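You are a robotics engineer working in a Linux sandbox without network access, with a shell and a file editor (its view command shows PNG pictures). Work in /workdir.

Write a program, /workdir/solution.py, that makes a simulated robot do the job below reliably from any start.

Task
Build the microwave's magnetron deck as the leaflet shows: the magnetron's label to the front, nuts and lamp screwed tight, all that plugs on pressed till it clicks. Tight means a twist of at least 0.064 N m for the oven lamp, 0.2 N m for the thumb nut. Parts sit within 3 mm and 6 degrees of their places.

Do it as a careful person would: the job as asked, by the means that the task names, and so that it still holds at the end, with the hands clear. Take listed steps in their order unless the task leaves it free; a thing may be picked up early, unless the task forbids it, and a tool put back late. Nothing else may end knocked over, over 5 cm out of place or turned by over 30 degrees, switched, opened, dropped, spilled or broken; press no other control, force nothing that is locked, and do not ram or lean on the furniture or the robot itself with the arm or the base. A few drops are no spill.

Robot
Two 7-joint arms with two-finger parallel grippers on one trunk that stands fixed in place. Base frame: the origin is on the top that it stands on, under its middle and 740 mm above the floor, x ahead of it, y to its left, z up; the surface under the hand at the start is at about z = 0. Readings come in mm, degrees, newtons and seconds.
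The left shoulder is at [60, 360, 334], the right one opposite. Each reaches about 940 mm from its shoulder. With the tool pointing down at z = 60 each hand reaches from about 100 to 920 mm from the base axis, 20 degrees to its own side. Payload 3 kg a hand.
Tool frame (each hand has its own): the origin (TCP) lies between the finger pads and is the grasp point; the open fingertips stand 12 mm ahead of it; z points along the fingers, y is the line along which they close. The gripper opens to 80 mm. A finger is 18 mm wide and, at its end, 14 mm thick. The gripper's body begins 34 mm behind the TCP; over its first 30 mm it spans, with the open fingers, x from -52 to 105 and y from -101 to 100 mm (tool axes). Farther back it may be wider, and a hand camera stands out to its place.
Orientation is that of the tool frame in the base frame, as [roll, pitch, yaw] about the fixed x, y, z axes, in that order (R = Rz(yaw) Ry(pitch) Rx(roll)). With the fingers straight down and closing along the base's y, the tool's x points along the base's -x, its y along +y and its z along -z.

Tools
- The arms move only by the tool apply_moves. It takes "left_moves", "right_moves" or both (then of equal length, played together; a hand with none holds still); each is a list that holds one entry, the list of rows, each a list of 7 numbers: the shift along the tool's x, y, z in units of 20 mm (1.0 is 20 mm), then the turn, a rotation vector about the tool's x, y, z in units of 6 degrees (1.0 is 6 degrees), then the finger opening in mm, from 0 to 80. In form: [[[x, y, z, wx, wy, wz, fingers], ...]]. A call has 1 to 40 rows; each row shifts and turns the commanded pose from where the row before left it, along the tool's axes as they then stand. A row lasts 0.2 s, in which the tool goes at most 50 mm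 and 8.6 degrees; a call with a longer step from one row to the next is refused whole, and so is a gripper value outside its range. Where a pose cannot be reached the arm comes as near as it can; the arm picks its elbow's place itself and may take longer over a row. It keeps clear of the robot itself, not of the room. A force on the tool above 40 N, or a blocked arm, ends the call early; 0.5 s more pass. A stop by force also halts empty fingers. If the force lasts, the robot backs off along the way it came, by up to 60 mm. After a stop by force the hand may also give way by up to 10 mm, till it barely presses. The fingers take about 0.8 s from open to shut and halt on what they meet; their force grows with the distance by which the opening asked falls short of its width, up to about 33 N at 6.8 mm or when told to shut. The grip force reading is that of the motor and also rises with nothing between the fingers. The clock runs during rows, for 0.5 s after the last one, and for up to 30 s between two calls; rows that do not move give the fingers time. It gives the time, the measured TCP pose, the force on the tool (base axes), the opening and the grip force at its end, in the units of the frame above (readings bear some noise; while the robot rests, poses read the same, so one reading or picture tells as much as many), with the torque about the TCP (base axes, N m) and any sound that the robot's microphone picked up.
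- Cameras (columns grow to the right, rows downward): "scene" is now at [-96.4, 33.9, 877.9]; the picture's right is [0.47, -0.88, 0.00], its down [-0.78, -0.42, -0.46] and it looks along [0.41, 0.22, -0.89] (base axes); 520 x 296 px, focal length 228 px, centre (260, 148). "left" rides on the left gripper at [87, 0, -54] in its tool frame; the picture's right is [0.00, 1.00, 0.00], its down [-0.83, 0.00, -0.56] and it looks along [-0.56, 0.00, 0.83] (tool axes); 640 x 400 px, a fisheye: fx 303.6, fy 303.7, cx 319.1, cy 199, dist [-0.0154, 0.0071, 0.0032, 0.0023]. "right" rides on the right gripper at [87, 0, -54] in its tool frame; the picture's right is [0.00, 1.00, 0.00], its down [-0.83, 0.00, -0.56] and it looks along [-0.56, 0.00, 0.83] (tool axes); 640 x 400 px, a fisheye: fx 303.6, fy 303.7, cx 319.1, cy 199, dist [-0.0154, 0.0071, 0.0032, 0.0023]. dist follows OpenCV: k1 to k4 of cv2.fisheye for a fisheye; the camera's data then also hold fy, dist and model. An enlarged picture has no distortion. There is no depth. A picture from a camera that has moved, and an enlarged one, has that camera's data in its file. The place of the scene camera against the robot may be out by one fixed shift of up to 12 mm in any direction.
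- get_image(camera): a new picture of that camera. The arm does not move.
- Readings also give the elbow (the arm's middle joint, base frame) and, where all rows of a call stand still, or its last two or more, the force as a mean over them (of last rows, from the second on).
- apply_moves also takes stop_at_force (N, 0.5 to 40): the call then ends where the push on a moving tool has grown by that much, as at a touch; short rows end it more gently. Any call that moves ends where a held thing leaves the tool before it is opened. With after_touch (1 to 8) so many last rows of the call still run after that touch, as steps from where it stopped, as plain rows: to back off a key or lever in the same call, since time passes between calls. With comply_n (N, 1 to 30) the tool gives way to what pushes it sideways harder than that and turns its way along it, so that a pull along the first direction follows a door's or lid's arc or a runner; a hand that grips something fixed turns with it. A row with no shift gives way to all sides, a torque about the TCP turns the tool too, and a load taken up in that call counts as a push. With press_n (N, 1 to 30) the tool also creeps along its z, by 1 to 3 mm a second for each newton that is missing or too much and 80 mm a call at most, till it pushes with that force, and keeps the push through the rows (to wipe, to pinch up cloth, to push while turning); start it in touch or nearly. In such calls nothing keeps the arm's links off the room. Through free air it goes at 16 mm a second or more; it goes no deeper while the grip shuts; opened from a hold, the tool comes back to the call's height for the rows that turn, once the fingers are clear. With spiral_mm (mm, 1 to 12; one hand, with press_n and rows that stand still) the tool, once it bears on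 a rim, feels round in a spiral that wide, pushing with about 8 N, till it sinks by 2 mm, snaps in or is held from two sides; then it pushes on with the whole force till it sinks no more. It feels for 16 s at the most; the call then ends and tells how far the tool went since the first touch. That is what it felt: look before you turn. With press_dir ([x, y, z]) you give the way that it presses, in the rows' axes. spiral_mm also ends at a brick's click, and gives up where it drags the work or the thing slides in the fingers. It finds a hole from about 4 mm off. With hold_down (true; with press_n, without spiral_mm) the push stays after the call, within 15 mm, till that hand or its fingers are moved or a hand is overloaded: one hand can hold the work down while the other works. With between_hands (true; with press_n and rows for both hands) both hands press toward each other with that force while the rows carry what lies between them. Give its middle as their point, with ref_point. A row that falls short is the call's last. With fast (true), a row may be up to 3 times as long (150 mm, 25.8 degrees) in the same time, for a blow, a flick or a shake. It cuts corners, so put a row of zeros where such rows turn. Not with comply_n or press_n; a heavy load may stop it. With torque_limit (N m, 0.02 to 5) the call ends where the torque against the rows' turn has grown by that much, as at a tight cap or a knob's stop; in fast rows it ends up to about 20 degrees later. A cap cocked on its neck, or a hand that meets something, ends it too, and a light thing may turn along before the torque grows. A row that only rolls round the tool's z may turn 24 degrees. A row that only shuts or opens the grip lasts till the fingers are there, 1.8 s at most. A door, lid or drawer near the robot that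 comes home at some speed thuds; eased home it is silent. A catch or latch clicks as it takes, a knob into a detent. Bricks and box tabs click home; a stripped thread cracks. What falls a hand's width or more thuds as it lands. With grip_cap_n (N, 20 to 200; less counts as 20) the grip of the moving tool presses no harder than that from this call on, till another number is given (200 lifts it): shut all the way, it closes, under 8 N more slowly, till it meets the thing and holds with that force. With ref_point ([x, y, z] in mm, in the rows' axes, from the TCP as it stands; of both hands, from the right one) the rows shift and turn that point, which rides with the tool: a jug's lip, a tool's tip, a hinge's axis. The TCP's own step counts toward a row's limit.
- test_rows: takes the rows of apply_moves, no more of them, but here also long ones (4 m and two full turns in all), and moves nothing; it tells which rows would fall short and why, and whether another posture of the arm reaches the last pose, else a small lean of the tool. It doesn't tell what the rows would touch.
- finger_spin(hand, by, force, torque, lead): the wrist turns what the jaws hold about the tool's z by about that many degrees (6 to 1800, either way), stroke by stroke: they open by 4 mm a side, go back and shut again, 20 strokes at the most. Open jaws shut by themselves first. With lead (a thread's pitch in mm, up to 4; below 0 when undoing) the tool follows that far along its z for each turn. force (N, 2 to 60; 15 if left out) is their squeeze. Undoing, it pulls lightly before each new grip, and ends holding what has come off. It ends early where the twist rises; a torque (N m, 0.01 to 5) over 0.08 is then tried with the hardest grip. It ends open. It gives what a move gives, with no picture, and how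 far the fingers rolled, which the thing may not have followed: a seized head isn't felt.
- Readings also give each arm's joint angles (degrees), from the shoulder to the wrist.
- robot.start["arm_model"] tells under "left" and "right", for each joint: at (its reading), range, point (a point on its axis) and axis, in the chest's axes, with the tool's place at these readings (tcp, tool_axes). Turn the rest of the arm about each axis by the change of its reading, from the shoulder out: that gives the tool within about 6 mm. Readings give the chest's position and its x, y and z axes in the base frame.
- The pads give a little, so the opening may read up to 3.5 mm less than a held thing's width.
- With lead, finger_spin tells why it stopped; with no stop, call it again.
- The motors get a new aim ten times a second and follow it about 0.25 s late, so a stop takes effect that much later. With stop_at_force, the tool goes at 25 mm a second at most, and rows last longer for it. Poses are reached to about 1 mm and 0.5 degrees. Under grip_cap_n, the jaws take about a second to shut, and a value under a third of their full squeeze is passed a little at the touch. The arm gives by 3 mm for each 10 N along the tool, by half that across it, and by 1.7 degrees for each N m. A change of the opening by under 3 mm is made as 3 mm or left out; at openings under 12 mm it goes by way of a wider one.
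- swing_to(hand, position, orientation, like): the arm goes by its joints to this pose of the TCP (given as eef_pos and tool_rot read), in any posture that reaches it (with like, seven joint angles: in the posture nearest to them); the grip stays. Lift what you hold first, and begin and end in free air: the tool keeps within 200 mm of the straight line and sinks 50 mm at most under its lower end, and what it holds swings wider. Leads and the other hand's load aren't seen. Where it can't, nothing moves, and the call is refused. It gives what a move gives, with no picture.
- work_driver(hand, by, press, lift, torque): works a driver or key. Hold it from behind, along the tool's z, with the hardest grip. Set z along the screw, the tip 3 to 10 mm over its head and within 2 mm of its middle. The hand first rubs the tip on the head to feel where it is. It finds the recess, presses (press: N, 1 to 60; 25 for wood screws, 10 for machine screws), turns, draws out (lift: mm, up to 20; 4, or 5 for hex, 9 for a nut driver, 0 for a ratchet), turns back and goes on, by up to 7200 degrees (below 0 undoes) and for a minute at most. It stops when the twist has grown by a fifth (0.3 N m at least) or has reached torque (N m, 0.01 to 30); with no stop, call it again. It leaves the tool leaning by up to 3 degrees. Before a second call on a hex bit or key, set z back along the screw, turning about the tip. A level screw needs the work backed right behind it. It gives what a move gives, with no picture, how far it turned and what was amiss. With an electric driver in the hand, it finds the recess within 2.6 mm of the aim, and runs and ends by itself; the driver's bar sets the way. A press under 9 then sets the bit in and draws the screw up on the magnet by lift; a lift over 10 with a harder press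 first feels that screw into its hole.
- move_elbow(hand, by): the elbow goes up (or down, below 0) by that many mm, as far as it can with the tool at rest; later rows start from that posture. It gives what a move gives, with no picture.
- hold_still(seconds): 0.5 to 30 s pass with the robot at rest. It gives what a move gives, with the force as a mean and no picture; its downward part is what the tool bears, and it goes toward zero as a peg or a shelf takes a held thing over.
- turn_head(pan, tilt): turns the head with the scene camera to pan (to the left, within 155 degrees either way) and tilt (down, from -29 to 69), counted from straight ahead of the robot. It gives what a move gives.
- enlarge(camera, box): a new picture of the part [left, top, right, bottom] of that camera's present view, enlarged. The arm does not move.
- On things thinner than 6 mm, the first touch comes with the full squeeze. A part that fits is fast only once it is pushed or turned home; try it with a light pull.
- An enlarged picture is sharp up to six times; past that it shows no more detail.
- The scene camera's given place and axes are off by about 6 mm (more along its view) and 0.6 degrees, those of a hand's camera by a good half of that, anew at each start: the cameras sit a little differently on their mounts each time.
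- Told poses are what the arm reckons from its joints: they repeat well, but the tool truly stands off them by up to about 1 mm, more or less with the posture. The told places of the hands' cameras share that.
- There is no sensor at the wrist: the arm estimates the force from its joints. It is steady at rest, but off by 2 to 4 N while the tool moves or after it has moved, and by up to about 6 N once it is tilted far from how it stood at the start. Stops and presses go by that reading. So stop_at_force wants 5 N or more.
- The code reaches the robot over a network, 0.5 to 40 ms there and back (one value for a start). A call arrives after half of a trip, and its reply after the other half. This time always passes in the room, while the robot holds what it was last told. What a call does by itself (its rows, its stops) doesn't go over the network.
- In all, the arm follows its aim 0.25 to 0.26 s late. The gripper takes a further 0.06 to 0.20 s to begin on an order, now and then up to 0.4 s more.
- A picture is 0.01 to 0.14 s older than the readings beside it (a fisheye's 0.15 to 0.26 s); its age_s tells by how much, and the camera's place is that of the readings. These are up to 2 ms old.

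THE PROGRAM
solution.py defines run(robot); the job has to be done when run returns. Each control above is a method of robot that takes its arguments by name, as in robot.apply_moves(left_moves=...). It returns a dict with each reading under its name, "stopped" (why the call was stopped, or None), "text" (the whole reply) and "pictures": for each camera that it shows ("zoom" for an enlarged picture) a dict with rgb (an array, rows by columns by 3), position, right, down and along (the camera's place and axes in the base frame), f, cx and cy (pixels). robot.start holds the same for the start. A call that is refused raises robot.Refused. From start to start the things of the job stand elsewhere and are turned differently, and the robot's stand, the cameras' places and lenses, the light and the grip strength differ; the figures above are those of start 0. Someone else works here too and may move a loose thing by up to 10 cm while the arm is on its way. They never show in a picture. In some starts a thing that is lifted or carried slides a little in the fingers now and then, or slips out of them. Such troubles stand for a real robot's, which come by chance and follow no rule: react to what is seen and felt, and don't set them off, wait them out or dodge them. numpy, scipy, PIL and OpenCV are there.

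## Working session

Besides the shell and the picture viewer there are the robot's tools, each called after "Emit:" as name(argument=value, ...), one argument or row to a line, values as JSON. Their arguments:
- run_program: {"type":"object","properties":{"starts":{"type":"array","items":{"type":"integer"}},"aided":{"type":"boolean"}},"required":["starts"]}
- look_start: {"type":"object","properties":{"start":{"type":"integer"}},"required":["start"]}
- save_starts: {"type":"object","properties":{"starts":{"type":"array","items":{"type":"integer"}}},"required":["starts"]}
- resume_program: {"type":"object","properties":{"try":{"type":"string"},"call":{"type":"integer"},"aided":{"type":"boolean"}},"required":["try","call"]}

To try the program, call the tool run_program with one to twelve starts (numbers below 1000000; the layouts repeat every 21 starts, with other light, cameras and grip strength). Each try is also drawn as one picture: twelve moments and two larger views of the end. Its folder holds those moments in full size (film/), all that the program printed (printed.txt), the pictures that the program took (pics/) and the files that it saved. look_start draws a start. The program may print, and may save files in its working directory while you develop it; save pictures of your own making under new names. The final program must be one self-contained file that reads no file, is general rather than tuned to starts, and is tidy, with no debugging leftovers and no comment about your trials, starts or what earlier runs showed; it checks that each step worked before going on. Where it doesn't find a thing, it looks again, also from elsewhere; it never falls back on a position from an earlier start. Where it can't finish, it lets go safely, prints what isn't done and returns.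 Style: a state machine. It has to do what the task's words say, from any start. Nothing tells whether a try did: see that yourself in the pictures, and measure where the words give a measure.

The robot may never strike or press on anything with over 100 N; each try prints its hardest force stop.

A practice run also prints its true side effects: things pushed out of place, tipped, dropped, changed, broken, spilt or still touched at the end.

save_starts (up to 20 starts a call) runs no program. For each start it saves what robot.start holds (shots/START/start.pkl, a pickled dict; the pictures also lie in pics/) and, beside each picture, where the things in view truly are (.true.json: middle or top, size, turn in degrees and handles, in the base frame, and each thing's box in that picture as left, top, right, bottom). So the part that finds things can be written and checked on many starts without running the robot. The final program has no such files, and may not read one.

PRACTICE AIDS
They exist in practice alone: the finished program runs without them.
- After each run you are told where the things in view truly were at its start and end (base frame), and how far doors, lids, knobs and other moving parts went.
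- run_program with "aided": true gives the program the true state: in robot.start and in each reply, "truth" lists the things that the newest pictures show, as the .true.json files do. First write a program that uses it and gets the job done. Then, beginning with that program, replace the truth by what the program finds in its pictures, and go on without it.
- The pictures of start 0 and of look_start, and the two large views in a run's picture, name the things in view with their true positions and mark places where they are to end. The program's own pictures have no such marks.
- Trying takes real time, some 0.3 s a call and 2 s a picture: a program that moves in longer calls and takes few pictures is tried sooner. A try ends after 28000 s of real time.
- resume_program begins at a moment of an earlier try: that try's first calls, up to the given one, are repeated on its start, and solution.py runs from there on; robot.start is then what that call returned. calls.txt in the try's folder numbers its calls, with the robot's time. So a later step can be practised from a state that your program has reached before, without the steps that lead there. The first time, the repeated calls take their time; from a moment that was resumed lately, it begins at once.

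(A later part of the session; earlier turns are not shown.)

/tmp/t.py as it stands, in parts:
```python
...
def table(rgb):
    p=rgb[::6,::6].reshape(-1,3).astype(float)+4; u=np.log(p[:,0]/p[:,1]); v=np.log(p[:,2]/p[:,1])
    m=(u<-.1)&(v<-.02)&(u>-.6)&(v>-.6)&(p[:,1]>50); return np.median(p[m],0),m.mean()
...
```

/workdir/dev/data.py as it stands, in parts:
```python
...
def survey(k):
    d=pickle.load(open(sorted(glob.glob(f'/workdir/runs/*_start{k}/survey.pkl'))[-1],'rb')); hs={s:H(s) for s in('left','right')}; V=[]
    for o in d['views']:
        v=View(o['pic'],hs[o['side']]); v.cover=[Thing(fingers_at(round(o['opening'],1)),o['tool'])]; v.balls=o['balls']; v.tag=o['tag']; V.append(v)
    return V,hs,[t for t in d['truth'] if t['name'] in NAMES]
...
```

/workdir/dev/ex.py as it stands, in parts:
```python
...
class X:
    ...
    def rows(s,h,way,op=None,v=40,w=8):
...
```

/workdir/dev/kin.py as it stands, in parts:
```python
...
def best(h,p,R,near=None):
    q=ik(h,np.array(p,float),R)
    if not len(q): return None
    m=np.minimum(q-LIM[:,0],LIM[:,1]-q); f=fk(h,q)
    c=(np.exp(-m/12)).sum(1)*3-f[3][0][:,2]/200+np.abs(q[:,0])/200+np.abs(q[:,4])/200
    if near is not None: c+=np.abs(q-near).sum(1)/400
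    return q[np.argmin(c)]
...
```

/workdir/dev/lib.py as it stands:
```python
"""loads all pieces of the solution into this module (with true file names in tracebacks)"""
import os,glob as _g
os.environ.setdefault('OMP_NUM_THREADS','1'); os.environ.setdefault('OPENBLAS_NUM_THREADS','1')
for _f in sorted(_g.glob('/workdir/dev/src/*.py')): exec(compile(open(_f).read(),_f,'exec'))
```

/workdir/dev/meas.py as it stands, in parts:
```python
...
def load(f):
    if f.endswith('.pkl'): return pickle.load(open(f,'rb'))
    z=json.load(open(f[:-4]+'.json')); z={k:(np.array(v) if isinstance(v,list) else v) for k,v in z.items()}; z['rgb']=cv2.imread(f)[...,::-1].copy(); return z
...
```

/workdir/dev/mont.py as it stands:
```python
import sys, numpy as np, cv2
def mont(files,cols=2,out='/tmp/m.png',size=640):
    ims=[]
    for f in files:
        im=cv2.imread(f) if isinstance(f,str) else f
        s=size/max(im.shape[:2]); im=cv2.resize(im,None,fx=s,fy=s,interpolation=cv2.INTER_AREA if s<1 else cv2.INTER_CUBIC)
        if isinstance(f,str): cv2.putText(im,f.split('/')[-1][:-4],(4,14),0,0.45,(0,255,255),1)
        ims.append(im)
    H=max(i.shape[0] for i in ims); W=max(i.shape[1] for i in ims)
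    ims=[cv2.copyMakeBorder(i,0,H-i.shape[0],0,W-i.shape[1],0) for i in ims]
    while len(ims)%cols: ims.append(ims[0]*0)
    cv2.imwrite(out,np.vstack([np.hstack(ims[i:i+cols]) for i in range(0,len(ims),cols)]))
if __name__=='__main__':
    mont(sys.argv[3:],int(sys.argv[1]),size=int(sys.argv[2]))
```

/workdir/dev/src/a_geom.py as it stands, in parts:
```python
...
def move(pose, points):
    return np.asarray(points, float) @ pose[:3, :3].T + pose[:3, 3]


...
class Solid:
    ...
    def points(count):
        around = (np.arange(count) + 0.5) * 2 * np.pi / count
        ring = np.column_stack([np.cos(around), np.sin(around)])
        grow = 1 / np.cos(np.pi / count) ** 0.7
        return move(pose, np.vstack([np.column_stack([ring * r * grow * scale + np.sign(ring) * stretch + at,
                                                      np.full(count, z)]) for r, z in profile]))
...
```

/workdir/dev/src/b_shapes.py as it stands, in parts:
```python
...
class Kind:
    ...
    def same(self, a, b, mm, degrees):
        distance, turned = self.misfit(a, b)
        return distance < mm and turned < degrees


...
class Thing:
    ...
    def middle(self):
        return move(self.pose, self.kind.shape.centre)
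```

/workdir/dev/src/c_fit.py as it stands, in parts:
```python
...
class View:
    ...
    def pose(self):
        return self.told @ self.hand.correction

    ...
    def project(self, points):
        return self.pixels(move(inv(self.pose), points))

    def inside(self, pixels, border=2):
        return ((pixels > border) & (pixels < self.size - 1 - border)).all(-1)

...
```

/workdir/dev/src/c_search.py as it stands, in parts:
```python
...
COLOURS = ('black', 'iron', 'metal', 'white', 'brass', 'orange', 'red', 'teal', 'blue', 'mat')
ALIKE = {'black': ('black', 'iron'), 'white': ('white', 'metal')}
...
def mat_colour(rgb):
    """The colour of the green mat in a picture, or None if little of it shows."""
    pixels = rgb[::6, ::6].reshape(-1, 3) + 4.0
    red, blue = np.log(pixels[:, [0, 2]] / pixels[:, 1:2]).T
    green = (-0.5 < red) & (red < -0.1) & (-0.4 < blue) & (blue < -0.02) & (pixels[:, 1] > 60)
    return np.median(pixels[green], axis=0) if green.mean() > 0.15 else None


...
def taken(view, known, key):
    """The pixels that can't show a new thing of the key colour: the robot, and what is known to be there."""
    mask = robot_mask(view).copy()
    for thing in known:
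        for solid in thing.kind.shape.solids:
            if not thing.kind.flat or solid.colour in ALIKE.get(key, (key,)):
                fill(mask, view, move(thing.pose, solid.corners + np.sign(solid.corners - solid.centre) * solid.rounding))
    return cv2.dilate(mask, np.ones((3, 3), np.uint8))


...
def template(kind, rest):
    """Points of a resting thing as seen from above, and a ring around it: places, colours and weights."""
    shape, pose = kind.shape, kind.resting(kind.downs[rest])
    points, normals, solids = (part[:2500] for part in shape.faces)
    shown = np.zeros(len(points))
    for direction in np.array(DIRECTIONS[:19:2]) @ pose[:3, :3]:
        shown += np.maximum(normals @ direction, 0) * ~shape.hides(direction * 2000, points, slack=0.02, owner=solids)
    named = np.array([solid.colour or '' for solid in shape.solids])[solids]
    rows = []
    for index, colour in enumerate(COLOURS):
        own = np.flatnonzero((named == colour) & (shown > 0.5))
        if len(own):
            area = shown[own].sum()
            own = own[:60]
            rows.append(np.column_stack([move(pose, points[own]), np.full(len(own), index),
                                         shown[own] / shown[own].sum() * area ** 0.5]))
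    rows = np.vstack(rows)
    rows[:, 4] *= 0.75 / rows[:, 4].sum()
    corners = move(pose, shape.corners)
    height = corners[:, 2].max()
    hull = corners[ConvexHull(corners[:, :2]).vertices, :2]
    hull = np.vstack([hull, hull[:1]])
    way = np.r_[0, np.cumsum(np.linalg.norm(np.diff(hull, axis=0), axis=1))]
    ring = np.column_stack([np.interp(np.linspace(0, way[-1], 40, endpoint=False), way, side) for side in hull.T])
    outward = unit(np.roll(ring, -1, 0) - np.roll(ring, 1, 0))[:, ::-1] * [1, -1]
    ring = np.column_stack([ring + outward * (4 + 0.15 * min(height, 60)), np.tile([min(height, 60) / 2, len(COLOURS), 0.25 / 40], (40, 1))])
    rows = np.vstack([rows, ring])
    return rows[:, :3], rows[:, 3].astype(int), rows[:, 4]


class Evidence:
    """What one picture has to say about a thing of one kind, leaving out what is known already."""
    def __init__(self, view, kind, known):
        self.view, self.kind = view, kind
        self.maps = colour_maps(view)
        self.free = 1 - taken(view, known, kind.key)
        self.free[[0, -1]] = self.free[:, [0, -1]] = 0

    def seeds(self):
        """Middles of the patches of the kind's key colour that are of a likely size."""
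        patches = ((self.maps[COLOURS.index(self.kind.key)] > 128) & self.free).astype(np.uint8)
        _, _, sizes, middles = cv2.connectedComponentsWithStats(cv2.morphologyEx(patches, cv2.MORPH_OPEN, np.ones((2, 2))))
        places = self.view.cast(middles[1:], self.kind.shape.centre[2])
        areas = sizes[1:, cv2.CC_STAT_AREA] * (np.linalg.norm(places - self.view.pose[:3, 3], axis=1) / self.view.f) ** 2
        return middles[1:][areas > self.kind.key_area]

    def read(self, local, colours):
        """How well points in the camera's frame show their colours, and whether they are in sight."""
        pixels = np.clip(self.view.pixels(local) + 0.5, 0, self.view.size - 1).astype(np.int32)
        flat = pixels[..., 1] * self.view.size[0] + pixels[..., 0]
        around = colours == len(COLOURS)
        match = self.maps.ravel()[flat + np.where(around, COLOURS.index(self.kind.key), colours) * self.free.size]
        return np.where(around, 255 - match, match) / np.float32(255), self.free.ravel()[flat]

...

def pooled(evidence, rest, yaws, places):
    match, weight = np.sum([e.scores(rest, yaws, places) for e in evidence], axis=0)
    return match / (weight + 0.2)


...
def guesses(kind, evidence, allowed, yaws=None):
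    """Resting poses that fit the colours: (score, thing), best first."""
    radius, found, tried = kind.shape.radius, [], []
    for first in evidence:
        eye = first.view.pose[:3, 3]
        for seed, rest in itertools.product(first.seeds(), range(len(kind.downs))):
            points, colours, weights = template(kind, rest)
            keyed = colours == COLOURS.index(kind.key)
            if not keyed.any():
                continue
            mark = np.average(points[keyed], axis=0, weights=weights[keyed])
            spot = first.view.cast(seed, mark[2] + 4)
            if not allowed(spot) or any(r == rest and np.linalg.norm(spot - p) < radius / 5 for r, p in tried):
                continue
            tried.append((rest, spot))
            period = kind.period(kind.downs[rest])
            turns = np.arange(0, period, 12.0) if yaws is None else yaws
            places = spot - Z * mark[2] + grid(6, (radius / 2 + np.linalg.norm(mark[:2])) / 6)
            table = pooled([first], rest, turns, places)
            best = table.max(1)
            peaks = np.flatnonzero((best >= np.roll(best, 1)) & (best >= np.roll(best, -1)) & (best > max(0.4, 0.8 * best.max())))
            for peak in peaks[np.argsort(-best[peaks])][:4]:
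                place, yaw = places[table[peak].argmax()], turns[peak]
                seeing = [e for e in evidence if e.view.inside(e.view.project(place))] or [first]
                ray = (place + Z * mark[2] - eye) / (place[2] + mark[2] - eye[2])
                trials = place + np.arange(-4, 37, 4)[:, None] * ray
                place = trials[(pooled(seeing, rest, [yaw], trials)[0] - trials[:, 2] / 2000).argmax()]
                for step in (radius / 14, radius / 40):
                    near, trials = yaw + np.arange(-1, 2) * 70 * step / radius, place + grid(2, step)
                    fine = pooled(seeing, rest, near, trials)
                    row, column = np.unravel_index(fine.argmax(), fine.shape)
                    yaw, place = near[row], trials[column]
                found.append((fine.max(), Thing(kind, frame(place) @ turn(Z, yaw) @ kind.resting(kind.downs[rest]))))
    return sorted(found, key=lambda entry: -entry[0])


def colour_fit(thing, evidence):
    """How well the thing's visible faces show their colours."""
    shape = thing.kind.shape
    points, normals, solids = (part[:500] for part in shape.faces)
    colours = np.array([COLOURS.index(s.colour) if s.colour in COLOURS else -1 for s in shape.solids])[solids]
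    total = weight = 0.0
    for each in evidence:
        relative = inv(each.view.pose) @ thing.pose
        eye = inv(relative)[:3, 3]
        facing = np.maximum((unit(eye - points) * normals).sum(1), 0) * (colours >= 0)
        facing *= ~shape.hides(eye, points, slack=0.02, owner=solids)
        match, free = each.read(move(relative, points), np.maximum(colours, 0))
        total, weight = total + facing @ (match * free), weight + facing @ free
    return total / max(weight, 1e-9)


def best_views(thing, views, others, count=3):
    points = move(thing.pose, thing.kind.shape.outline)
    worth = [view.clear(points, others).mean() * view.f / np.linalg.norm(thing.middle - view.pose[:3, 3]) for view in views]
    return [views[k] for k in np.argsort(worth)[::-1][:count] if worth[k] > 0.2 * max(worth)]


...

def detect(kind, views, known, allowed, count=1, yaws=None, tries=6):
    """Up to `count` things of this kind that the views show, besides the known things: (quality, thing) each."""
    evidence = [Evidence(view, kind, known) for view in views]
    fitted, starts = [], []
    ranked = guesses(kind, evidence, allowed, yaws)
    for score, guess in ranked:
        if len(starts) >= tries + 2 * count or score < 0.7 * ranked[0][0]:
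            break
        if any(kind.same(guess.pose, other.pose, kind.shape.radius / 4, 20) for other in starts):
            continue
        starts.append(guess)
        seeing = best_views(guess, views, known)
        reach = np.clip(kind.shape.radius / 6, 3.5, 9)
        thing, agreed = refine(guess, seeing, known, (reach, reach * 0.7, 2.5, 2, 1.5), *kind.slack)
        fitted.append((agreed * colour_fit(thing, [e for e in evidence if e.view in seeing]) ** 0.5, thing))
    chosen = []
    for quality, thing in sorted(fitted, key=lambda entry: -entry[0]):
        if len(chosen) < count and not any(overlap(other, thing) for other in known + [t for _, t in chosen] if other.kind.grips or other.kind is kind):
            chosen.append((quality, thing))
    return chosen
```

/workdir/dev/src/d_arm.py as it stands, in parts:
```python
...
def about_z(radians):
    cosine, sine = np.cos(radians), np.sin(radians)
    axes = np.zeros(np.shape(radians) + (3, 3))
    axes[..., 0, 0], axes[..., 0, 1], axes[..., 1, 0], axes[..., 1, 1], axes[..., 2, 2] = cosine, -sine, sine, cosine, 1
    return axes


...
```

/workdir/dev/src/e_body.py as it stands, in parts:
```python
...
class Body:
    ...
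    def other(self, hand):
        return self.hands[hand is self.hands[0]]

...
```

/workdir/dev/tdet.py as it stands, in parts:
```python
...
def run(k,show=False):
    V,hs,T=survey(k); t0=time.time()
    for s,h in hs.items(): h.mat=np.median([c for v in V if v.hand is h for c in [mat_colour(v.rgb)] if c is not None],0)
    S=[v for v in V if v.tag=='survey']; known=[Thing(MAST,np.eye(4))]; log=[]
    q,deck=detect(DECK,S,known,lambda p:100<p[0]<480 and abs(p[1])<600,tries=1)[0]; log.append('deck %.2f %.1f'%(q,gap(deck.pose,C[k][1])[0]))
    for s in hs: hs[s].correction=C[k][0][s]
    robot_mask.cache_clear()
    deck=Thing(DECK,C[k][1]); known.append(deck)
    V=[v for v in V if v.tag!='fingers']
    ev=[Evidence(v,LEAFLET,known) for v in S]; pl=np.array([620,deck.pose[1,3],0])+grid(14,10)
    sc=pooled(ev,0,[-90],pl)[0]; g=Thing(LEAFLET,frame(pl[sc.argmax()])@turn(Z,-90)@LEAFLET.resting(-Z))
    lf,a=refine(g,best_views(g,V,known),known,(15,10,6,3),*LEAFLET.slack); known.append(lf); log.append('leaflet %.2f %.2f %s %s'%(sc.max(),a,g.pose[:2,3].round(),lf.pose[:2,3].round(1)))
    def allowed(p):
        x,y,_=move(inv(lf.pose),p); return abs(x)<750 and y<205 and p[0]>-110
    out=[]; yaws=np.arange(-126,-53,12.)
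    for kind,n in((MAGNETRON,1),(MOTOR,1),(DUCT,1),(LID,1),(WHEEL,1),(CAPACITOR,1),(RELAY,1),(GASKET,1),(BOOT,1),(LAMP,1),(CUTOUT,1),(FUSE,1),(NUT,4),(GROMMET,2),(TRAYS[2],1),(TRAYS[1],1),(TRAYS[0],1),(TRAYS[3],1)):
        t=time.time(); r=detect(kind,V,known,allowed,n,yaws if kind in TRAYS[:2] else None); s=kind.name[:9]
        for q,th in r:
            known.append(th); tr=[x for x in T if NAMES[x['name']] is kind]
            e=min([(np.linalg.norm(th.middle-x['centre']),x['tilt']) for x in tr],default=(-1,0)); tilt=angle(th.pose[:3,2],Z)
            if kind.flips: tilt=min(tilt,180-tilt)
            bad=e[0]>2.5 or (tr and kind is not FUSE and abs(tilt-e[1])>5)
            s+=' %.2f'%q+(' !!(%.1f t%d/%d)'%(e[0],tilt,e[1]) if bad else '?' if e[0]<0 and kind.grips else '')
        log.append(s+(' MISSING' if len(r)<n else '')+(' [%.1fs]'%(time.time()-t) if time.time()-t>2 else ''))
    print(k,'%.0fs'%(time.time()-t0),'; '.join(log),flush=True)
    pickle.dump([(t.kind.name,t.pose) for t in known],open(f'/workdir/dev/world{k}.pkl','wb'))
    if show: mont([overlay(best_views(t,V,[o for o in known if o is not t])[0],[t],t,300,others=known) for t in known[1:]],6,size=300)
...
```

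View /tmp/m.png

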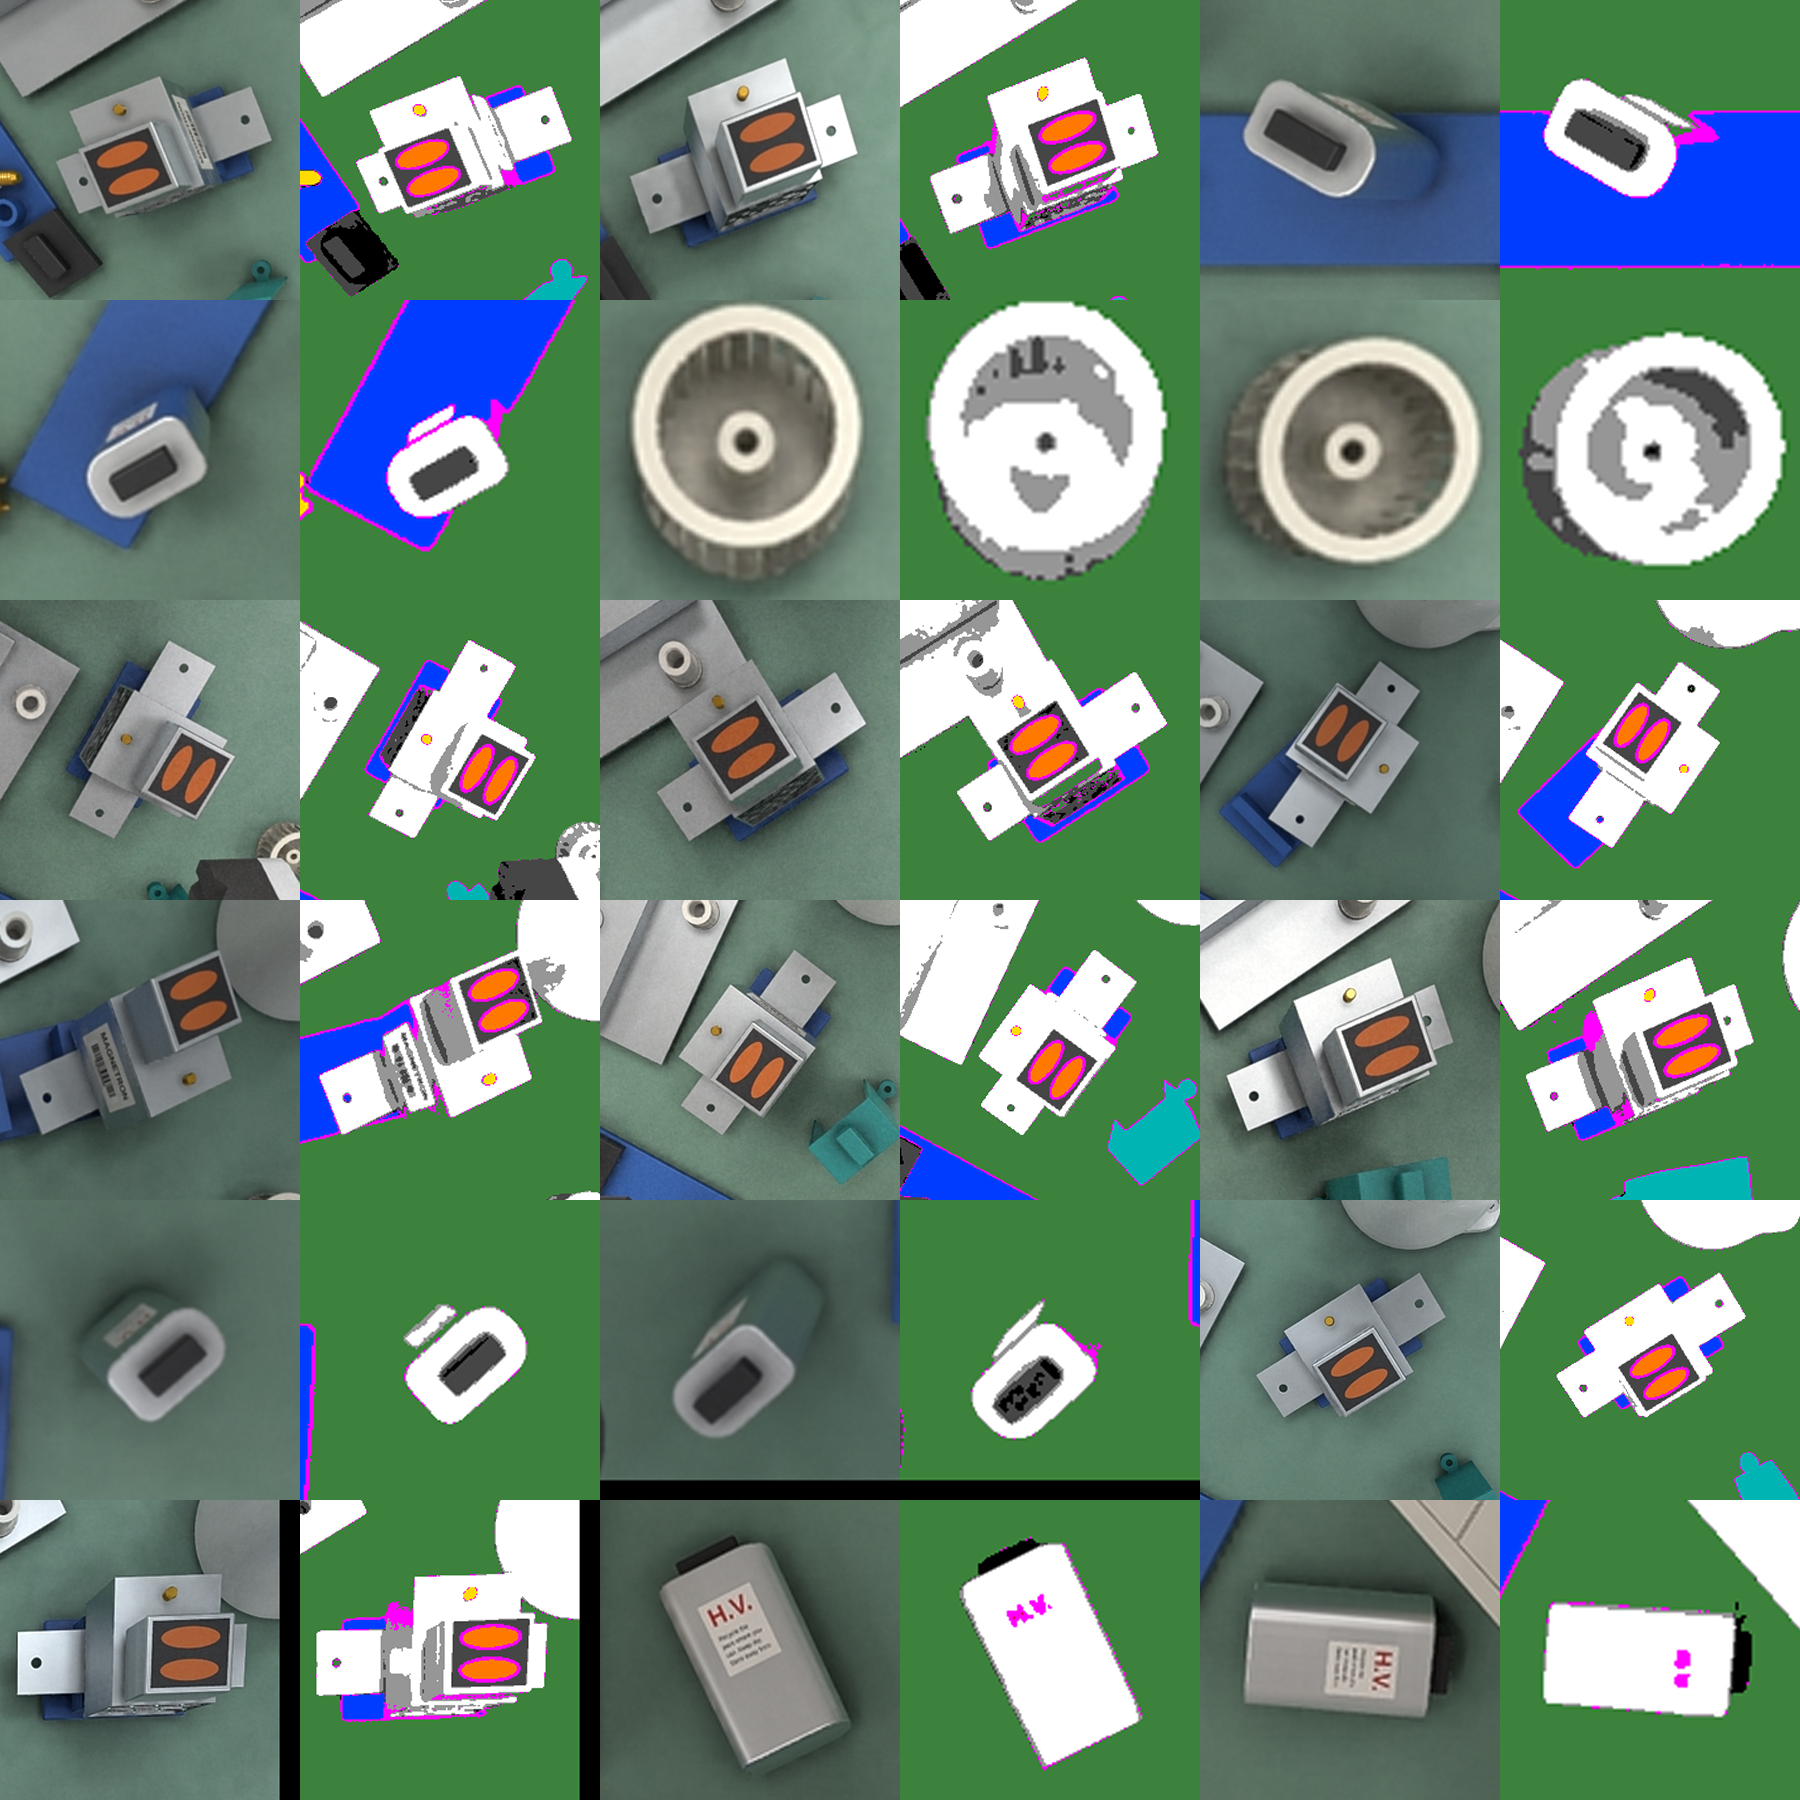

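```bash
cd /workdir/dev; cat > t1.py <<'E'
from data import *
import sys
C=pickle.load(open('/workdir/dev/calib.pkl','rb'))
k=3;V,hs,T=survey(k)
for s,h in hs.items(): h.mat=np.median([c for v in V if v.hand is h for c in [mat_colour(v.rgb)] if c is not None],0); h.correction=C[k][0][s]
known=[Thing(MAST,np.eye(4)),Thing(DECK,C[k][1])]; V=[v for v in V if v.tag!='fingers']
for kind in (MAGNETRON,CAPACITOR):
    ev=[Evidence(v,kind,known) for v in V]; print([len(e.seeds()) for e in ev])
    for r in range(len(kind.downs)):
        p,c,w=template(kind,r); print(r,{(COLOURS+('ring',))[i]:(int((c==i).sum()),round(w[c==i].sum(),2)) for i in set(c)})
    for s,t in guesses(kind,ev,lambda p:p[0]<700)[:8]: print(round(s,2),t.middle.round(),t.pose[:3,2].round(1))
E
python3 t1.py
```

```text
[2, 2, 4, 4, 2, 3, 0, 0, 0, 0, 2, 2, 2, 0, 2, 3]
0 {'black': (55, np.float64(0.15)), 'metal': (60, np.float64(0.44)), 'brass': (8, np.float64(0.03)), 'orange': (36, np.float64(0.12)), 'ring': (40, np.float64(0.25))}
1 {'black': (55, np.float64(0.08)), 'metal': (60, np.float64(0.6)), 'ring': (40, np.float64(0.25)), 'orange': (36, np.float64(0.07))}
2 {'black': (55, np.float64(0.08)), 'metal': (60, np.float64(0.57)), 'brass': (4, np.float64(0.04)), 'orange': (36, np.float64(0.06)), 'ring': (40, np.float64(0.25))}
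0.84 [321. 196.  43.] [ 0.8 -0.6  0. ]
0.84 [316. 196.  43.] [ 0.4 -0.9  0. ]
0.84 [712. 225.  47.] [ 1.  -0.1  0. ]
0.84 [332. 196.  43.] [ 0.8 -0.6  0. ]
0.83 [343. 301.  43.] [-1.   0.2  0. ]
0.83 [321. 218.  43.] [ 1.  -0.1  0. ]
0.82 [309. 228.  43.] [1.  0.1 0. ]
0.82 [325. 181.  43.] [ 0.4 -0.9  0. ]
[9, 5, 15, 8, 5, 14, 6, 5, 5, 3, 5, 3, 12, 2, 4, 13]
0 {'black': (60, np.float64(0.26)), 'ring': (40, np.float64(0.25)), 'white': (60, np.float64(0.49))}
1 {'black': (56, np.float64(0.25)), 'ring': (40, np.float64(0.25)), 'white': (60, np.float64(0.5))}
2 {'black': (60, np.float64(0.31)), 'ring': (40, np.float64(0.25)), 'white': (60, np.float64(0.44))}
0.97 [362. 174.  16.] [-0.1 -1.   0. ]
0.97 [359. 174.  20.] [-0. -1.  0.]
0.97 [353. 174.  24.] [ 0.1 -1.   0. ]
0.97 [334. 163.  16.] [ 0.5 -0.9  0. ]
0.96 [313. 155.  16.] [-0.5 -0.9  0. ]
0.96 [361. 173.  24.] [-0.2 -1.   0. ]
0.96 [357. 173.  24.] [-0.2 -1.   0. ]
0.96 [351. 173.  28.] [-0. -1.  0.]
```

```bash
cd /workdir/dev; python3 - <<'E'
s=open('src/c_search.py').read()
s=s.replace("""            if not thing.kind.flat or solid.colour in ALIKE.get(key, (key,)):""","""            if not thing.kind.flat or solid.colour not in ('metal', 'blue', None) or solid.colour in ALIKE.get(key, (key,)):""")
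s=s.replace("own = own[:60]","own = own[:36]")
s=s.replace("np.linspace(0, way[-1], 40, endpoint=False)","np.linspace(0, way[-1], 24, endpoint=False)").replace("0.25 / 40], (40, 1))","0.25 / 24], (24, 1))")
s=s.replace("""    return rows[:, :3], rows[:, 3].astype(int), rows[:, 4]
""","""    keyed = rows[:, 4] * (rows[:, 3] == COLOURS.index(kind.key))
    return rows[:, :3], rows[:, 3].astype(int), np.column_stack([rows[:, 4], keyed / max(keyed.sum(), 1e-9)]).astype(np.float32)
""")
s=s.replace('''"""Points of a resting thing as seen from above, and a ring around it: places, colours and weights."""''','''"""Points of a resting thing as seen from above, and a ring around it: places, colours, and two sets of weights:
    one for all points, one for those of the key colour."""''')
s=s.replace("""    return match / (weight + 0.2)
""","""    return np.sqrt((match / (weight + 0.2)).prod(-1))
""")
s=s.replace("""            points, colours, weights = template(kind, rest)
            keyed = colours == COLOURS.index(kind.key)
            if not keyed.any():
                continue
            mark = np.average(points[keyed], axis=0, weights=weights[keyed])
""","""            points, _, weights = template(kind, rest)
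            mark = weights[:, 1] @ points
""")
s=s.replace("""    for score, guess in ranked:
        if len(starts) >= tries + 2 * count or score < 0.7 * ranked[0][0]:
            break
        if any(kind.same(guess.pose, other.pose, kind.shape.radius / 4, 20) for other in starts):
            continue
""","""    for score, guess in ranked:
        if len(starts) >= tries * count or score < 0.7 * ranked[0][0]:
            break
        near = [other for other in starts if np.linalg.norm(other.middle - guess.middle) < kind.shape.radius]
        if len(near) >= tries - 2 or any(kind.same(guess.pose, other.pose, kind.shape.radius / 4, 20) for other in near):
            continue
""")
s=s.replace("found.append((fine.max(), Thing","found.append((fine.max() - 0.03 * rest, Thing")
s=s.replace("tries=6):","tries=7):")
open('src/c_search.py','w').write(s)
s=open('tdet.py').read()
s=s.replace("tries=1)","tries=3)")
open('tdet.py','w').write(s)
E
python3 -m cProfile -o /tmp/p.prof tdet.py 3; python3 -c "
import pstats; pstats.Stats('/tmp/p.prof').sort_stats('cumtime').print_stats(28)" | cut -c1-150 | tail -32
```

```text
   ncalls  tottime  percall  cumtime  percall filename:lineno(function)
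    423/1    0.006    0.000   25.238   25.238 {built-in method builtins.exec}
        1    0.000    0.000   25.238   25.238 tdet.py:1(<module>)
        1    0.003    0.003   24.443   24.443 tdet.py:4(run)
       15    0.009    0.001   24.187    1.612 /workdir/dev/src/c_search.py:204(detect)
       15    0.213    0.014   17.022    1.135 /workdir/dev/src/c_search.py:144(guesses)
     4972    0.106    0.000   14.479    0.003 /workdir/dev/src/c_search.py:134(pooled)
    24868    3.415    0.000   14.145    0.001 /workdir/dev/src/c_search.py:125(scores)
    25118    2.778    0.000   10.219    0.000 /workdir/dev/src/c_search.py:117(read)
    71960    5.326    0.000    5.326    0.000 /workdir/dev/src/c_fit.py:51(pixels)
       90    0.002    0.000    5.149    0.057 /workdir/dev/src/c_fit.py:188(refine)
       90    0.172    0.002    5.121    0.057 /workdir/dev/src/c_fit.py:153(adjust)
     1262    0.066    0.000    3.116    0.002 /workdir/dev/src/c_fit.py:116(search)
    42560    0.024    0.000    2.080    0.000 {method 'clip' of 'numpy.ndarray' objects}
      244    0.011    0.000    1.544    0.006 /workdir/dev/src/c_search.py:103(__init__)
     5048    0.431    0.000    1.264    0.000 /workdir/dev/src/c_fit.py:132(equations)
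     2696    0.023    0.000    1.237    0.000 /workdir/dev/src/c_fit.py:67(clear)
     1262    0.208    0.000    1.192    0.001 /workdir/dev/src/a_geom.py:240(contour)
   224706    1.187    0.000    1.187    0.000 {method 'reduce' of 'numpy.ufunc' objects}
     6204    0.318    0.000    1.136    0.000 /workdir/dev/src/a_geom.py:173(hides)
     1839    0.096    0.000    1.102    0.001 /workdir/dev/src/c_fit.py:5(in_sight)
      244    0.060    0.000    0.834    0.003 /workdir/dev/src/c_search.py:57(taken)
    522/1    0.004    0.000    0.795    0.795 <frozen importlib._bootstrap>:1349(_find_and_load)
    521/1    0.003    0.000    0.795    0.795 <frozen importlib._bootstrap>:1304(_find_and_load_unlocked)
    500/1    0.002    0.000    0.795    0.795 <frozen importlib._bootstrap>:911(_load_unlocked)

Traceback (most recent call last):
  File "tdet.py", line 32, in <module>
    for k in sys.argv[1:]: run(int(k),len(sys.argv)==2)
                           ~~~^^^^^^^^^^^^^^^^^^^^^^^^^
  File "tdet.py", line 20, in run
    t=time.time(); r=detect(kind,V,known,allowed,n,yaws if kind in TRAYS[:2] else None); s=kind.name[:9]
                     ~~~~~~^^^^^^^^^^^^^^^^^^^^^^^^^^^^^^^^^^^^^^^^^^^^^^^^^^^^^^^^^^^^
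  File "/workdir/dev/src/c_search.py", line 218, in detect
    thing, agreed = refine(guess, seeing, known, (reach, reach * 0.7, 2.5, 2, 1.5), *kind.slack)
                    ~~~~~~^^^^^^^^^^^^^^^^^^^^^^^^^^^^^^^^^^^^^^^^^^^^^^^^^^^^^^^^^^^^^^^^^^^^^^
  File "/workdir/dev/src/c_fit.py", line 191, in refine
    agreed = adjust([Sighting(view, thing.kind.shape, camera_path(view) + path, others) for view in views], reaches)
  File "/workdir/dev/src/c_fit.py", line 157, in adjust
    stiffness = np.concatenate([play.spread for play in plays]) ** -2
                ~~~~~~~~~~~~~~^^^^^^^^^^^^^^^^^^^^^^^^^^^^^^^^^
ValueError: need at least one array to concatenate
```

```bash
cd /workdir/dev; python3 - <<'E'
s=open('src/c_search.py').read()
a=s.index("    def read(self, local, colours):"); b=s.index("def pooled(")
s=s[:a]+'''    def read(self, points, places, colours):
        """How well the points, shifted to each of the places, show their colours; and whether they are in sight."""
        column, row, depth = ((points @ self.lens[k, :3]).astype(np.float32)[..., None, :]
                              + (places @ self.lens[k, :3] + self.lens[k, 3]).astype(np.float32)[:, None] for k in range(3))
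        width, height = self.view.size.tolist()
        depth = np.maximum(depth, 1)
        flat = (row / depth).clip(0, height - 1).astype(np.int32) * width + (column / depth).clip(0, width - 1).astype(np.int32)
        around = colours == len(COLOURS)
        match = self.maps.take(flat + np.where(around, COLOURS.index(self.kind.key), colours).astype(np.int32) * self.free.size)
        free = self.free.take(flat)
        return ((match ^ (around * 255).astype(np.uint8)) * free).astype(np.float32) / 255, free.astype(np.float32)

    def scores(self, rest, yaws, places):
        """Summed match, and summed weight in sight, of the resting thing for each yaw at each place."""
        points, colours, weights = template(self.kind, rest)
        match, free = self.read(points @ about_z(np.radians(yaws)).swapaxes(1, 2), places, colours)
        return match @ weights, free @ weights


'''+s[b:]
s=s.replace("""        self.free[[0, -1]] = self.free[:, [0, -1]] = 0
""","""        self.free[[0, -1]] = self.free[:, [0, -1]] = 0
        self.lens = np.column_stack([view.f * X, view.f * Y, [*view.middle + 0.5, 1]]) @ inv(view.pose)[:3]
""")
s=s.replace("""        match, free = each.read(move(relative, points), np.maximum(colours, 0))
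        total, weight = total + facing @ (match * free), weight + facing @ free
""","""        match, free = each.read(move(thing.pose, points), np.zeros((1, 3)), np.maximum(colours, 0))
        total, weight = total + facing @ match[0], weight + facing @ free[0]
""")
s=s.replace("""        relative = inv(each.view.pose) @ thing.pose
        eye = inv(relative)[:3, 3]
""","""        eye = move(inv(thing.pose), each.view.pose[:3, 3])
""")
s=s.replace("""            for peak in peaks[np.argsort(-best[peaks])][:4]:
                place, yaw = places[table[peak].argmax()], turns[peak]
                seeing = [e for e in evidence if e.view.inside(e.view.project(place))] or [first]
""","""            seeing = sorted((e for e in evidence if e is not first and e.view.inside(e.view.project(spot))),
                            key=lambda e: -int(e.free[tuple(e.view.project(spot).astype(int)[::-1])]) * e.view.f)[:3] + [first]
            for peak in peaks[np.argsort(-best[peaks])][:4]:
                place, yaw = places[table[peak].argmax()], turns[peak]
""")
s=s.replace("max(0.4, 0.8 * best.max())","max(0.45, 0.85 * best.max())")
s=s.replace("""        seeing = best_views(guess, views, known)
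""","""        seeing = best_views(guess, views, known)
        if not seeing:
            continue
""")
open('src/c_search.py','w').write(s)
s=open('tdet.py').read()
s=s.replace("(TRAYS[2],1),(TRAYS[1],1),(TRAYS[0],1),(TRAYS[3],1)","(TRAYS[2],1),(TRAYS[0],1),(TRAYS[1],1),(TRAYS[3],1)")
open('tdet.py','w').write(s)
E
python3 tdet.py 3 0 1 2 4 > /tmp/a.txt & python3 tdet.py 5 6 7 8 9 >/tmp/b.txt; wait; cat /tmp/a.txt /tmp/b.txt
```

```text
3 12s deck 0.40 1.5; leaflet 0.82 0.34 [518. 254.] [515.8 250.5]; magnetron 0.49; motor 0.57; duct 0.45; lid 0.53; wheel 0.53; capacitor 0.42 !!(2.6 t2/0); relay 0.56; gasket 0.59; boot 0.62; lamp 0.56?; cutout 0.52; fuse 0.64; nut 0.40 !!(3.5 t11/0) 0.38 0.37 0.36 !!(2.9 t3/0); grommet 0.60 0.58; nut tray 0.48; lamp tray 0.63; fuse tray 0.56; magnetron 0.17
0 12s deck 0.19 4.2; leaflet 0.81 0.31 [518. 250.] [523.5 253.7]; magnetron 0.51; motor 0.62; duct 0.45; lid 0.54; wheel 0.64; capacitor 0.38; relay 0.70; gasket 0.69; boot 0.50?; lamp 0.60?; cutout 0.55; fuse 0.62; nut 0.53 0.43 0.42 !!(4.3 t2/0) 0.42; grommet 0.71 0.57; nut tray 0.51; lamp tray 0.59; fuse tray 0.48; magnetron 0.15
1 13s deck 0.60 3.3; leaflet 0.80 0.31 [518.  58.] [515.1  54.3]; magnetron 0.22 !!(13.0 t4/14); motor 0.63; duct 0.39; lid 0.59 !!(12.3 t179/0); wheel 0.62; capacitor 0.43; relay 0.64 !!(7.7 t89/90); gasket 0.53; boot 0.50 !!(1.9 t86/0); lamp 0.59; cutout 0.62; fuse 0.57; nut 0.55 0.54 0.54 0.53; grommet 0.68 0.66; nut tray 0.49; lamp tray 0.58; fuse tray 0.59; magnetron 0.45
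2 13s deck 0.60 5.4; leaflet 0.78 0.75 [518.  49.] [530.5  49. ]; magnetron 0.09 !!(46.0 t86/0); motor 0.68; duct 0.42; lid 0.60 !!(13.0 t179/0); wheel 0.65; capacitor 0.38 !!(2.6 t0/0); relay 0.44 !!(6.3 t89/90); gasket 0.62; boot 0.57?; lamp 0.44?; cutout 0.53 !!(3.3 t90/90); fuse 0.53; nut 0.52 !!(3.4 t1/0) 0.51 !!(3.7 t2/0) 0.50 !!(3.8 t1/0) 0.49 !!(4.4 t1/0); grommet 0.52 0.46 !!(3.9 t1/0); nut tray 0.48; lamp tray 0.54; fuse tray 0.55; magnetron 0.06
4 11s deck 0.05 21.4; leaflet 0.81 0.23 [508. 145.] [507.4 146.7]; magnetron 0.49; motor 0.54; duct 0.43; lid 0.55; wheel 0.52 !!(1.4 t178/0); capacitor 0.45; relay 0.62; gasket 0.59; boot 0.49; lamp 0.20?; cutout 0.58; fuse 0.57; nut 0.52 0.52 0.45 0.31 !!(3.4 t72/0); grommet 0.70 0.65; nut tray 0.51; lamp tray 0.64; fuse tray 0.62; magnetron 0.09
5 13s deck 0.67 1.0; leaflet 0.79 0.25 [518.  49.] [514.3  51.9]; magnetron 0.53; motor 0.64; duct 0.48; lid 0.60; wheel 0.43; capacitor 0.45; relay 0.31 !!(2.9 t90/90); gasket 0.53; boot 0.60; lamp 0.22?; cutout 0.38 !!(3.3 t73/65); fuse 0.53 !!(4.6 t3/9); nut 0.46 !!(4.8 t8/0) 0.44 !!(2.9 t2/0) 0.43 !!(3.0 t2/0) 0.42 !!(2.8 t6/4); grommet 0.65 !!(3.2 t0/0) 0.49 !!(2.6 t1/0); nut tray 0.44; lamp tray 0.49; fuse tray 0.40; magnetron 0.37
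6 11s deck 0.31 2.9; leaflet 0.78 0.76 [518. 144.] [530.4 149.6]; magnetron 0.48; motor 0.70; duct 0.46; lid 0.52; wheel 0.58; capacitor 0.16 !!(485.3 t83/90); relay 0.68; gasket 0.58; boot 0.50?; lamp 0.56?; cutout 0.69; fuse 0.60; nut 0.60 0.60 0.58 0.58; grommet 0.74 0.71; nut tray 0.55; lamp tray 0.63; fuse tray 0.60; magnetron 0.10
7 12s deck 0.06 31.4; leaflet 0.80 0.65 [518.  64.] [531.   49.5]; magnetron 0.53 !!(2.5 t1/0); motor 0.63; duct 0.42; lid 0.57 !!(9.3 t174/6); wheel 0.57; capacitor 0.29 !!(10.0 t0/0); relay 0.65; gasket 0.61; boot 0.48 !!(4.8 t89/0); lamp 0.22?; cutout 0.47; fuse 0.39 !!(8.3 t2/9); nut 0.45 !!(9.1 t3/0) 0.45 !!(7.9 t10/0) 0.44 !!(5.7 t10/0) 0.38; grommet 0.62 !!(3.1 t0/0) 0.29 !!(3.4 t0/0); nut tray 0.45; lamp tray 0.60; fuse tray 0.55; magnetron 0.45
8 12s deck 0.53 1.5; leaflet 0.81 0.25 [518. -49.] [524.  -46.3]; magnetron 0.51; motor 0.62; duct 0.50; lid 0.59; wheel 0.47; capacitor 0.49; relay 0.64; gasket 0.56; boot 0.59?; lamp 0.25?; cutout 0.54; fuse 0.68; nut 0.58 0.54 0.54 0.52; grommet 0.70 !!(2.6 t1/0) 0.66 !!(2.7 t1/0); nut tray 0.39; lamp tray 0.46; fuse tray 0.40; magnetron 0.03
9 10s deck 0.07 25.1; leaflet 0.80 0.32 [518. 258.] [517.2 251.2]; magnetron 0.41; motor 0.64; duct 0.39; lid 0.54; wheel 0.58; capacitor 0.40; relay 0.61; gasket 0.58; boot 0.67 !!(3.5 t0/0); lamp 0.21?; cutout 0.45; fuse 0.64; nut 0.54 0.54 0.43 0.43; grommet 0.69 0.59; nut tray 0.53; lamp tray 0.50; fuse tray 0.58; magnetron 0.38
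```

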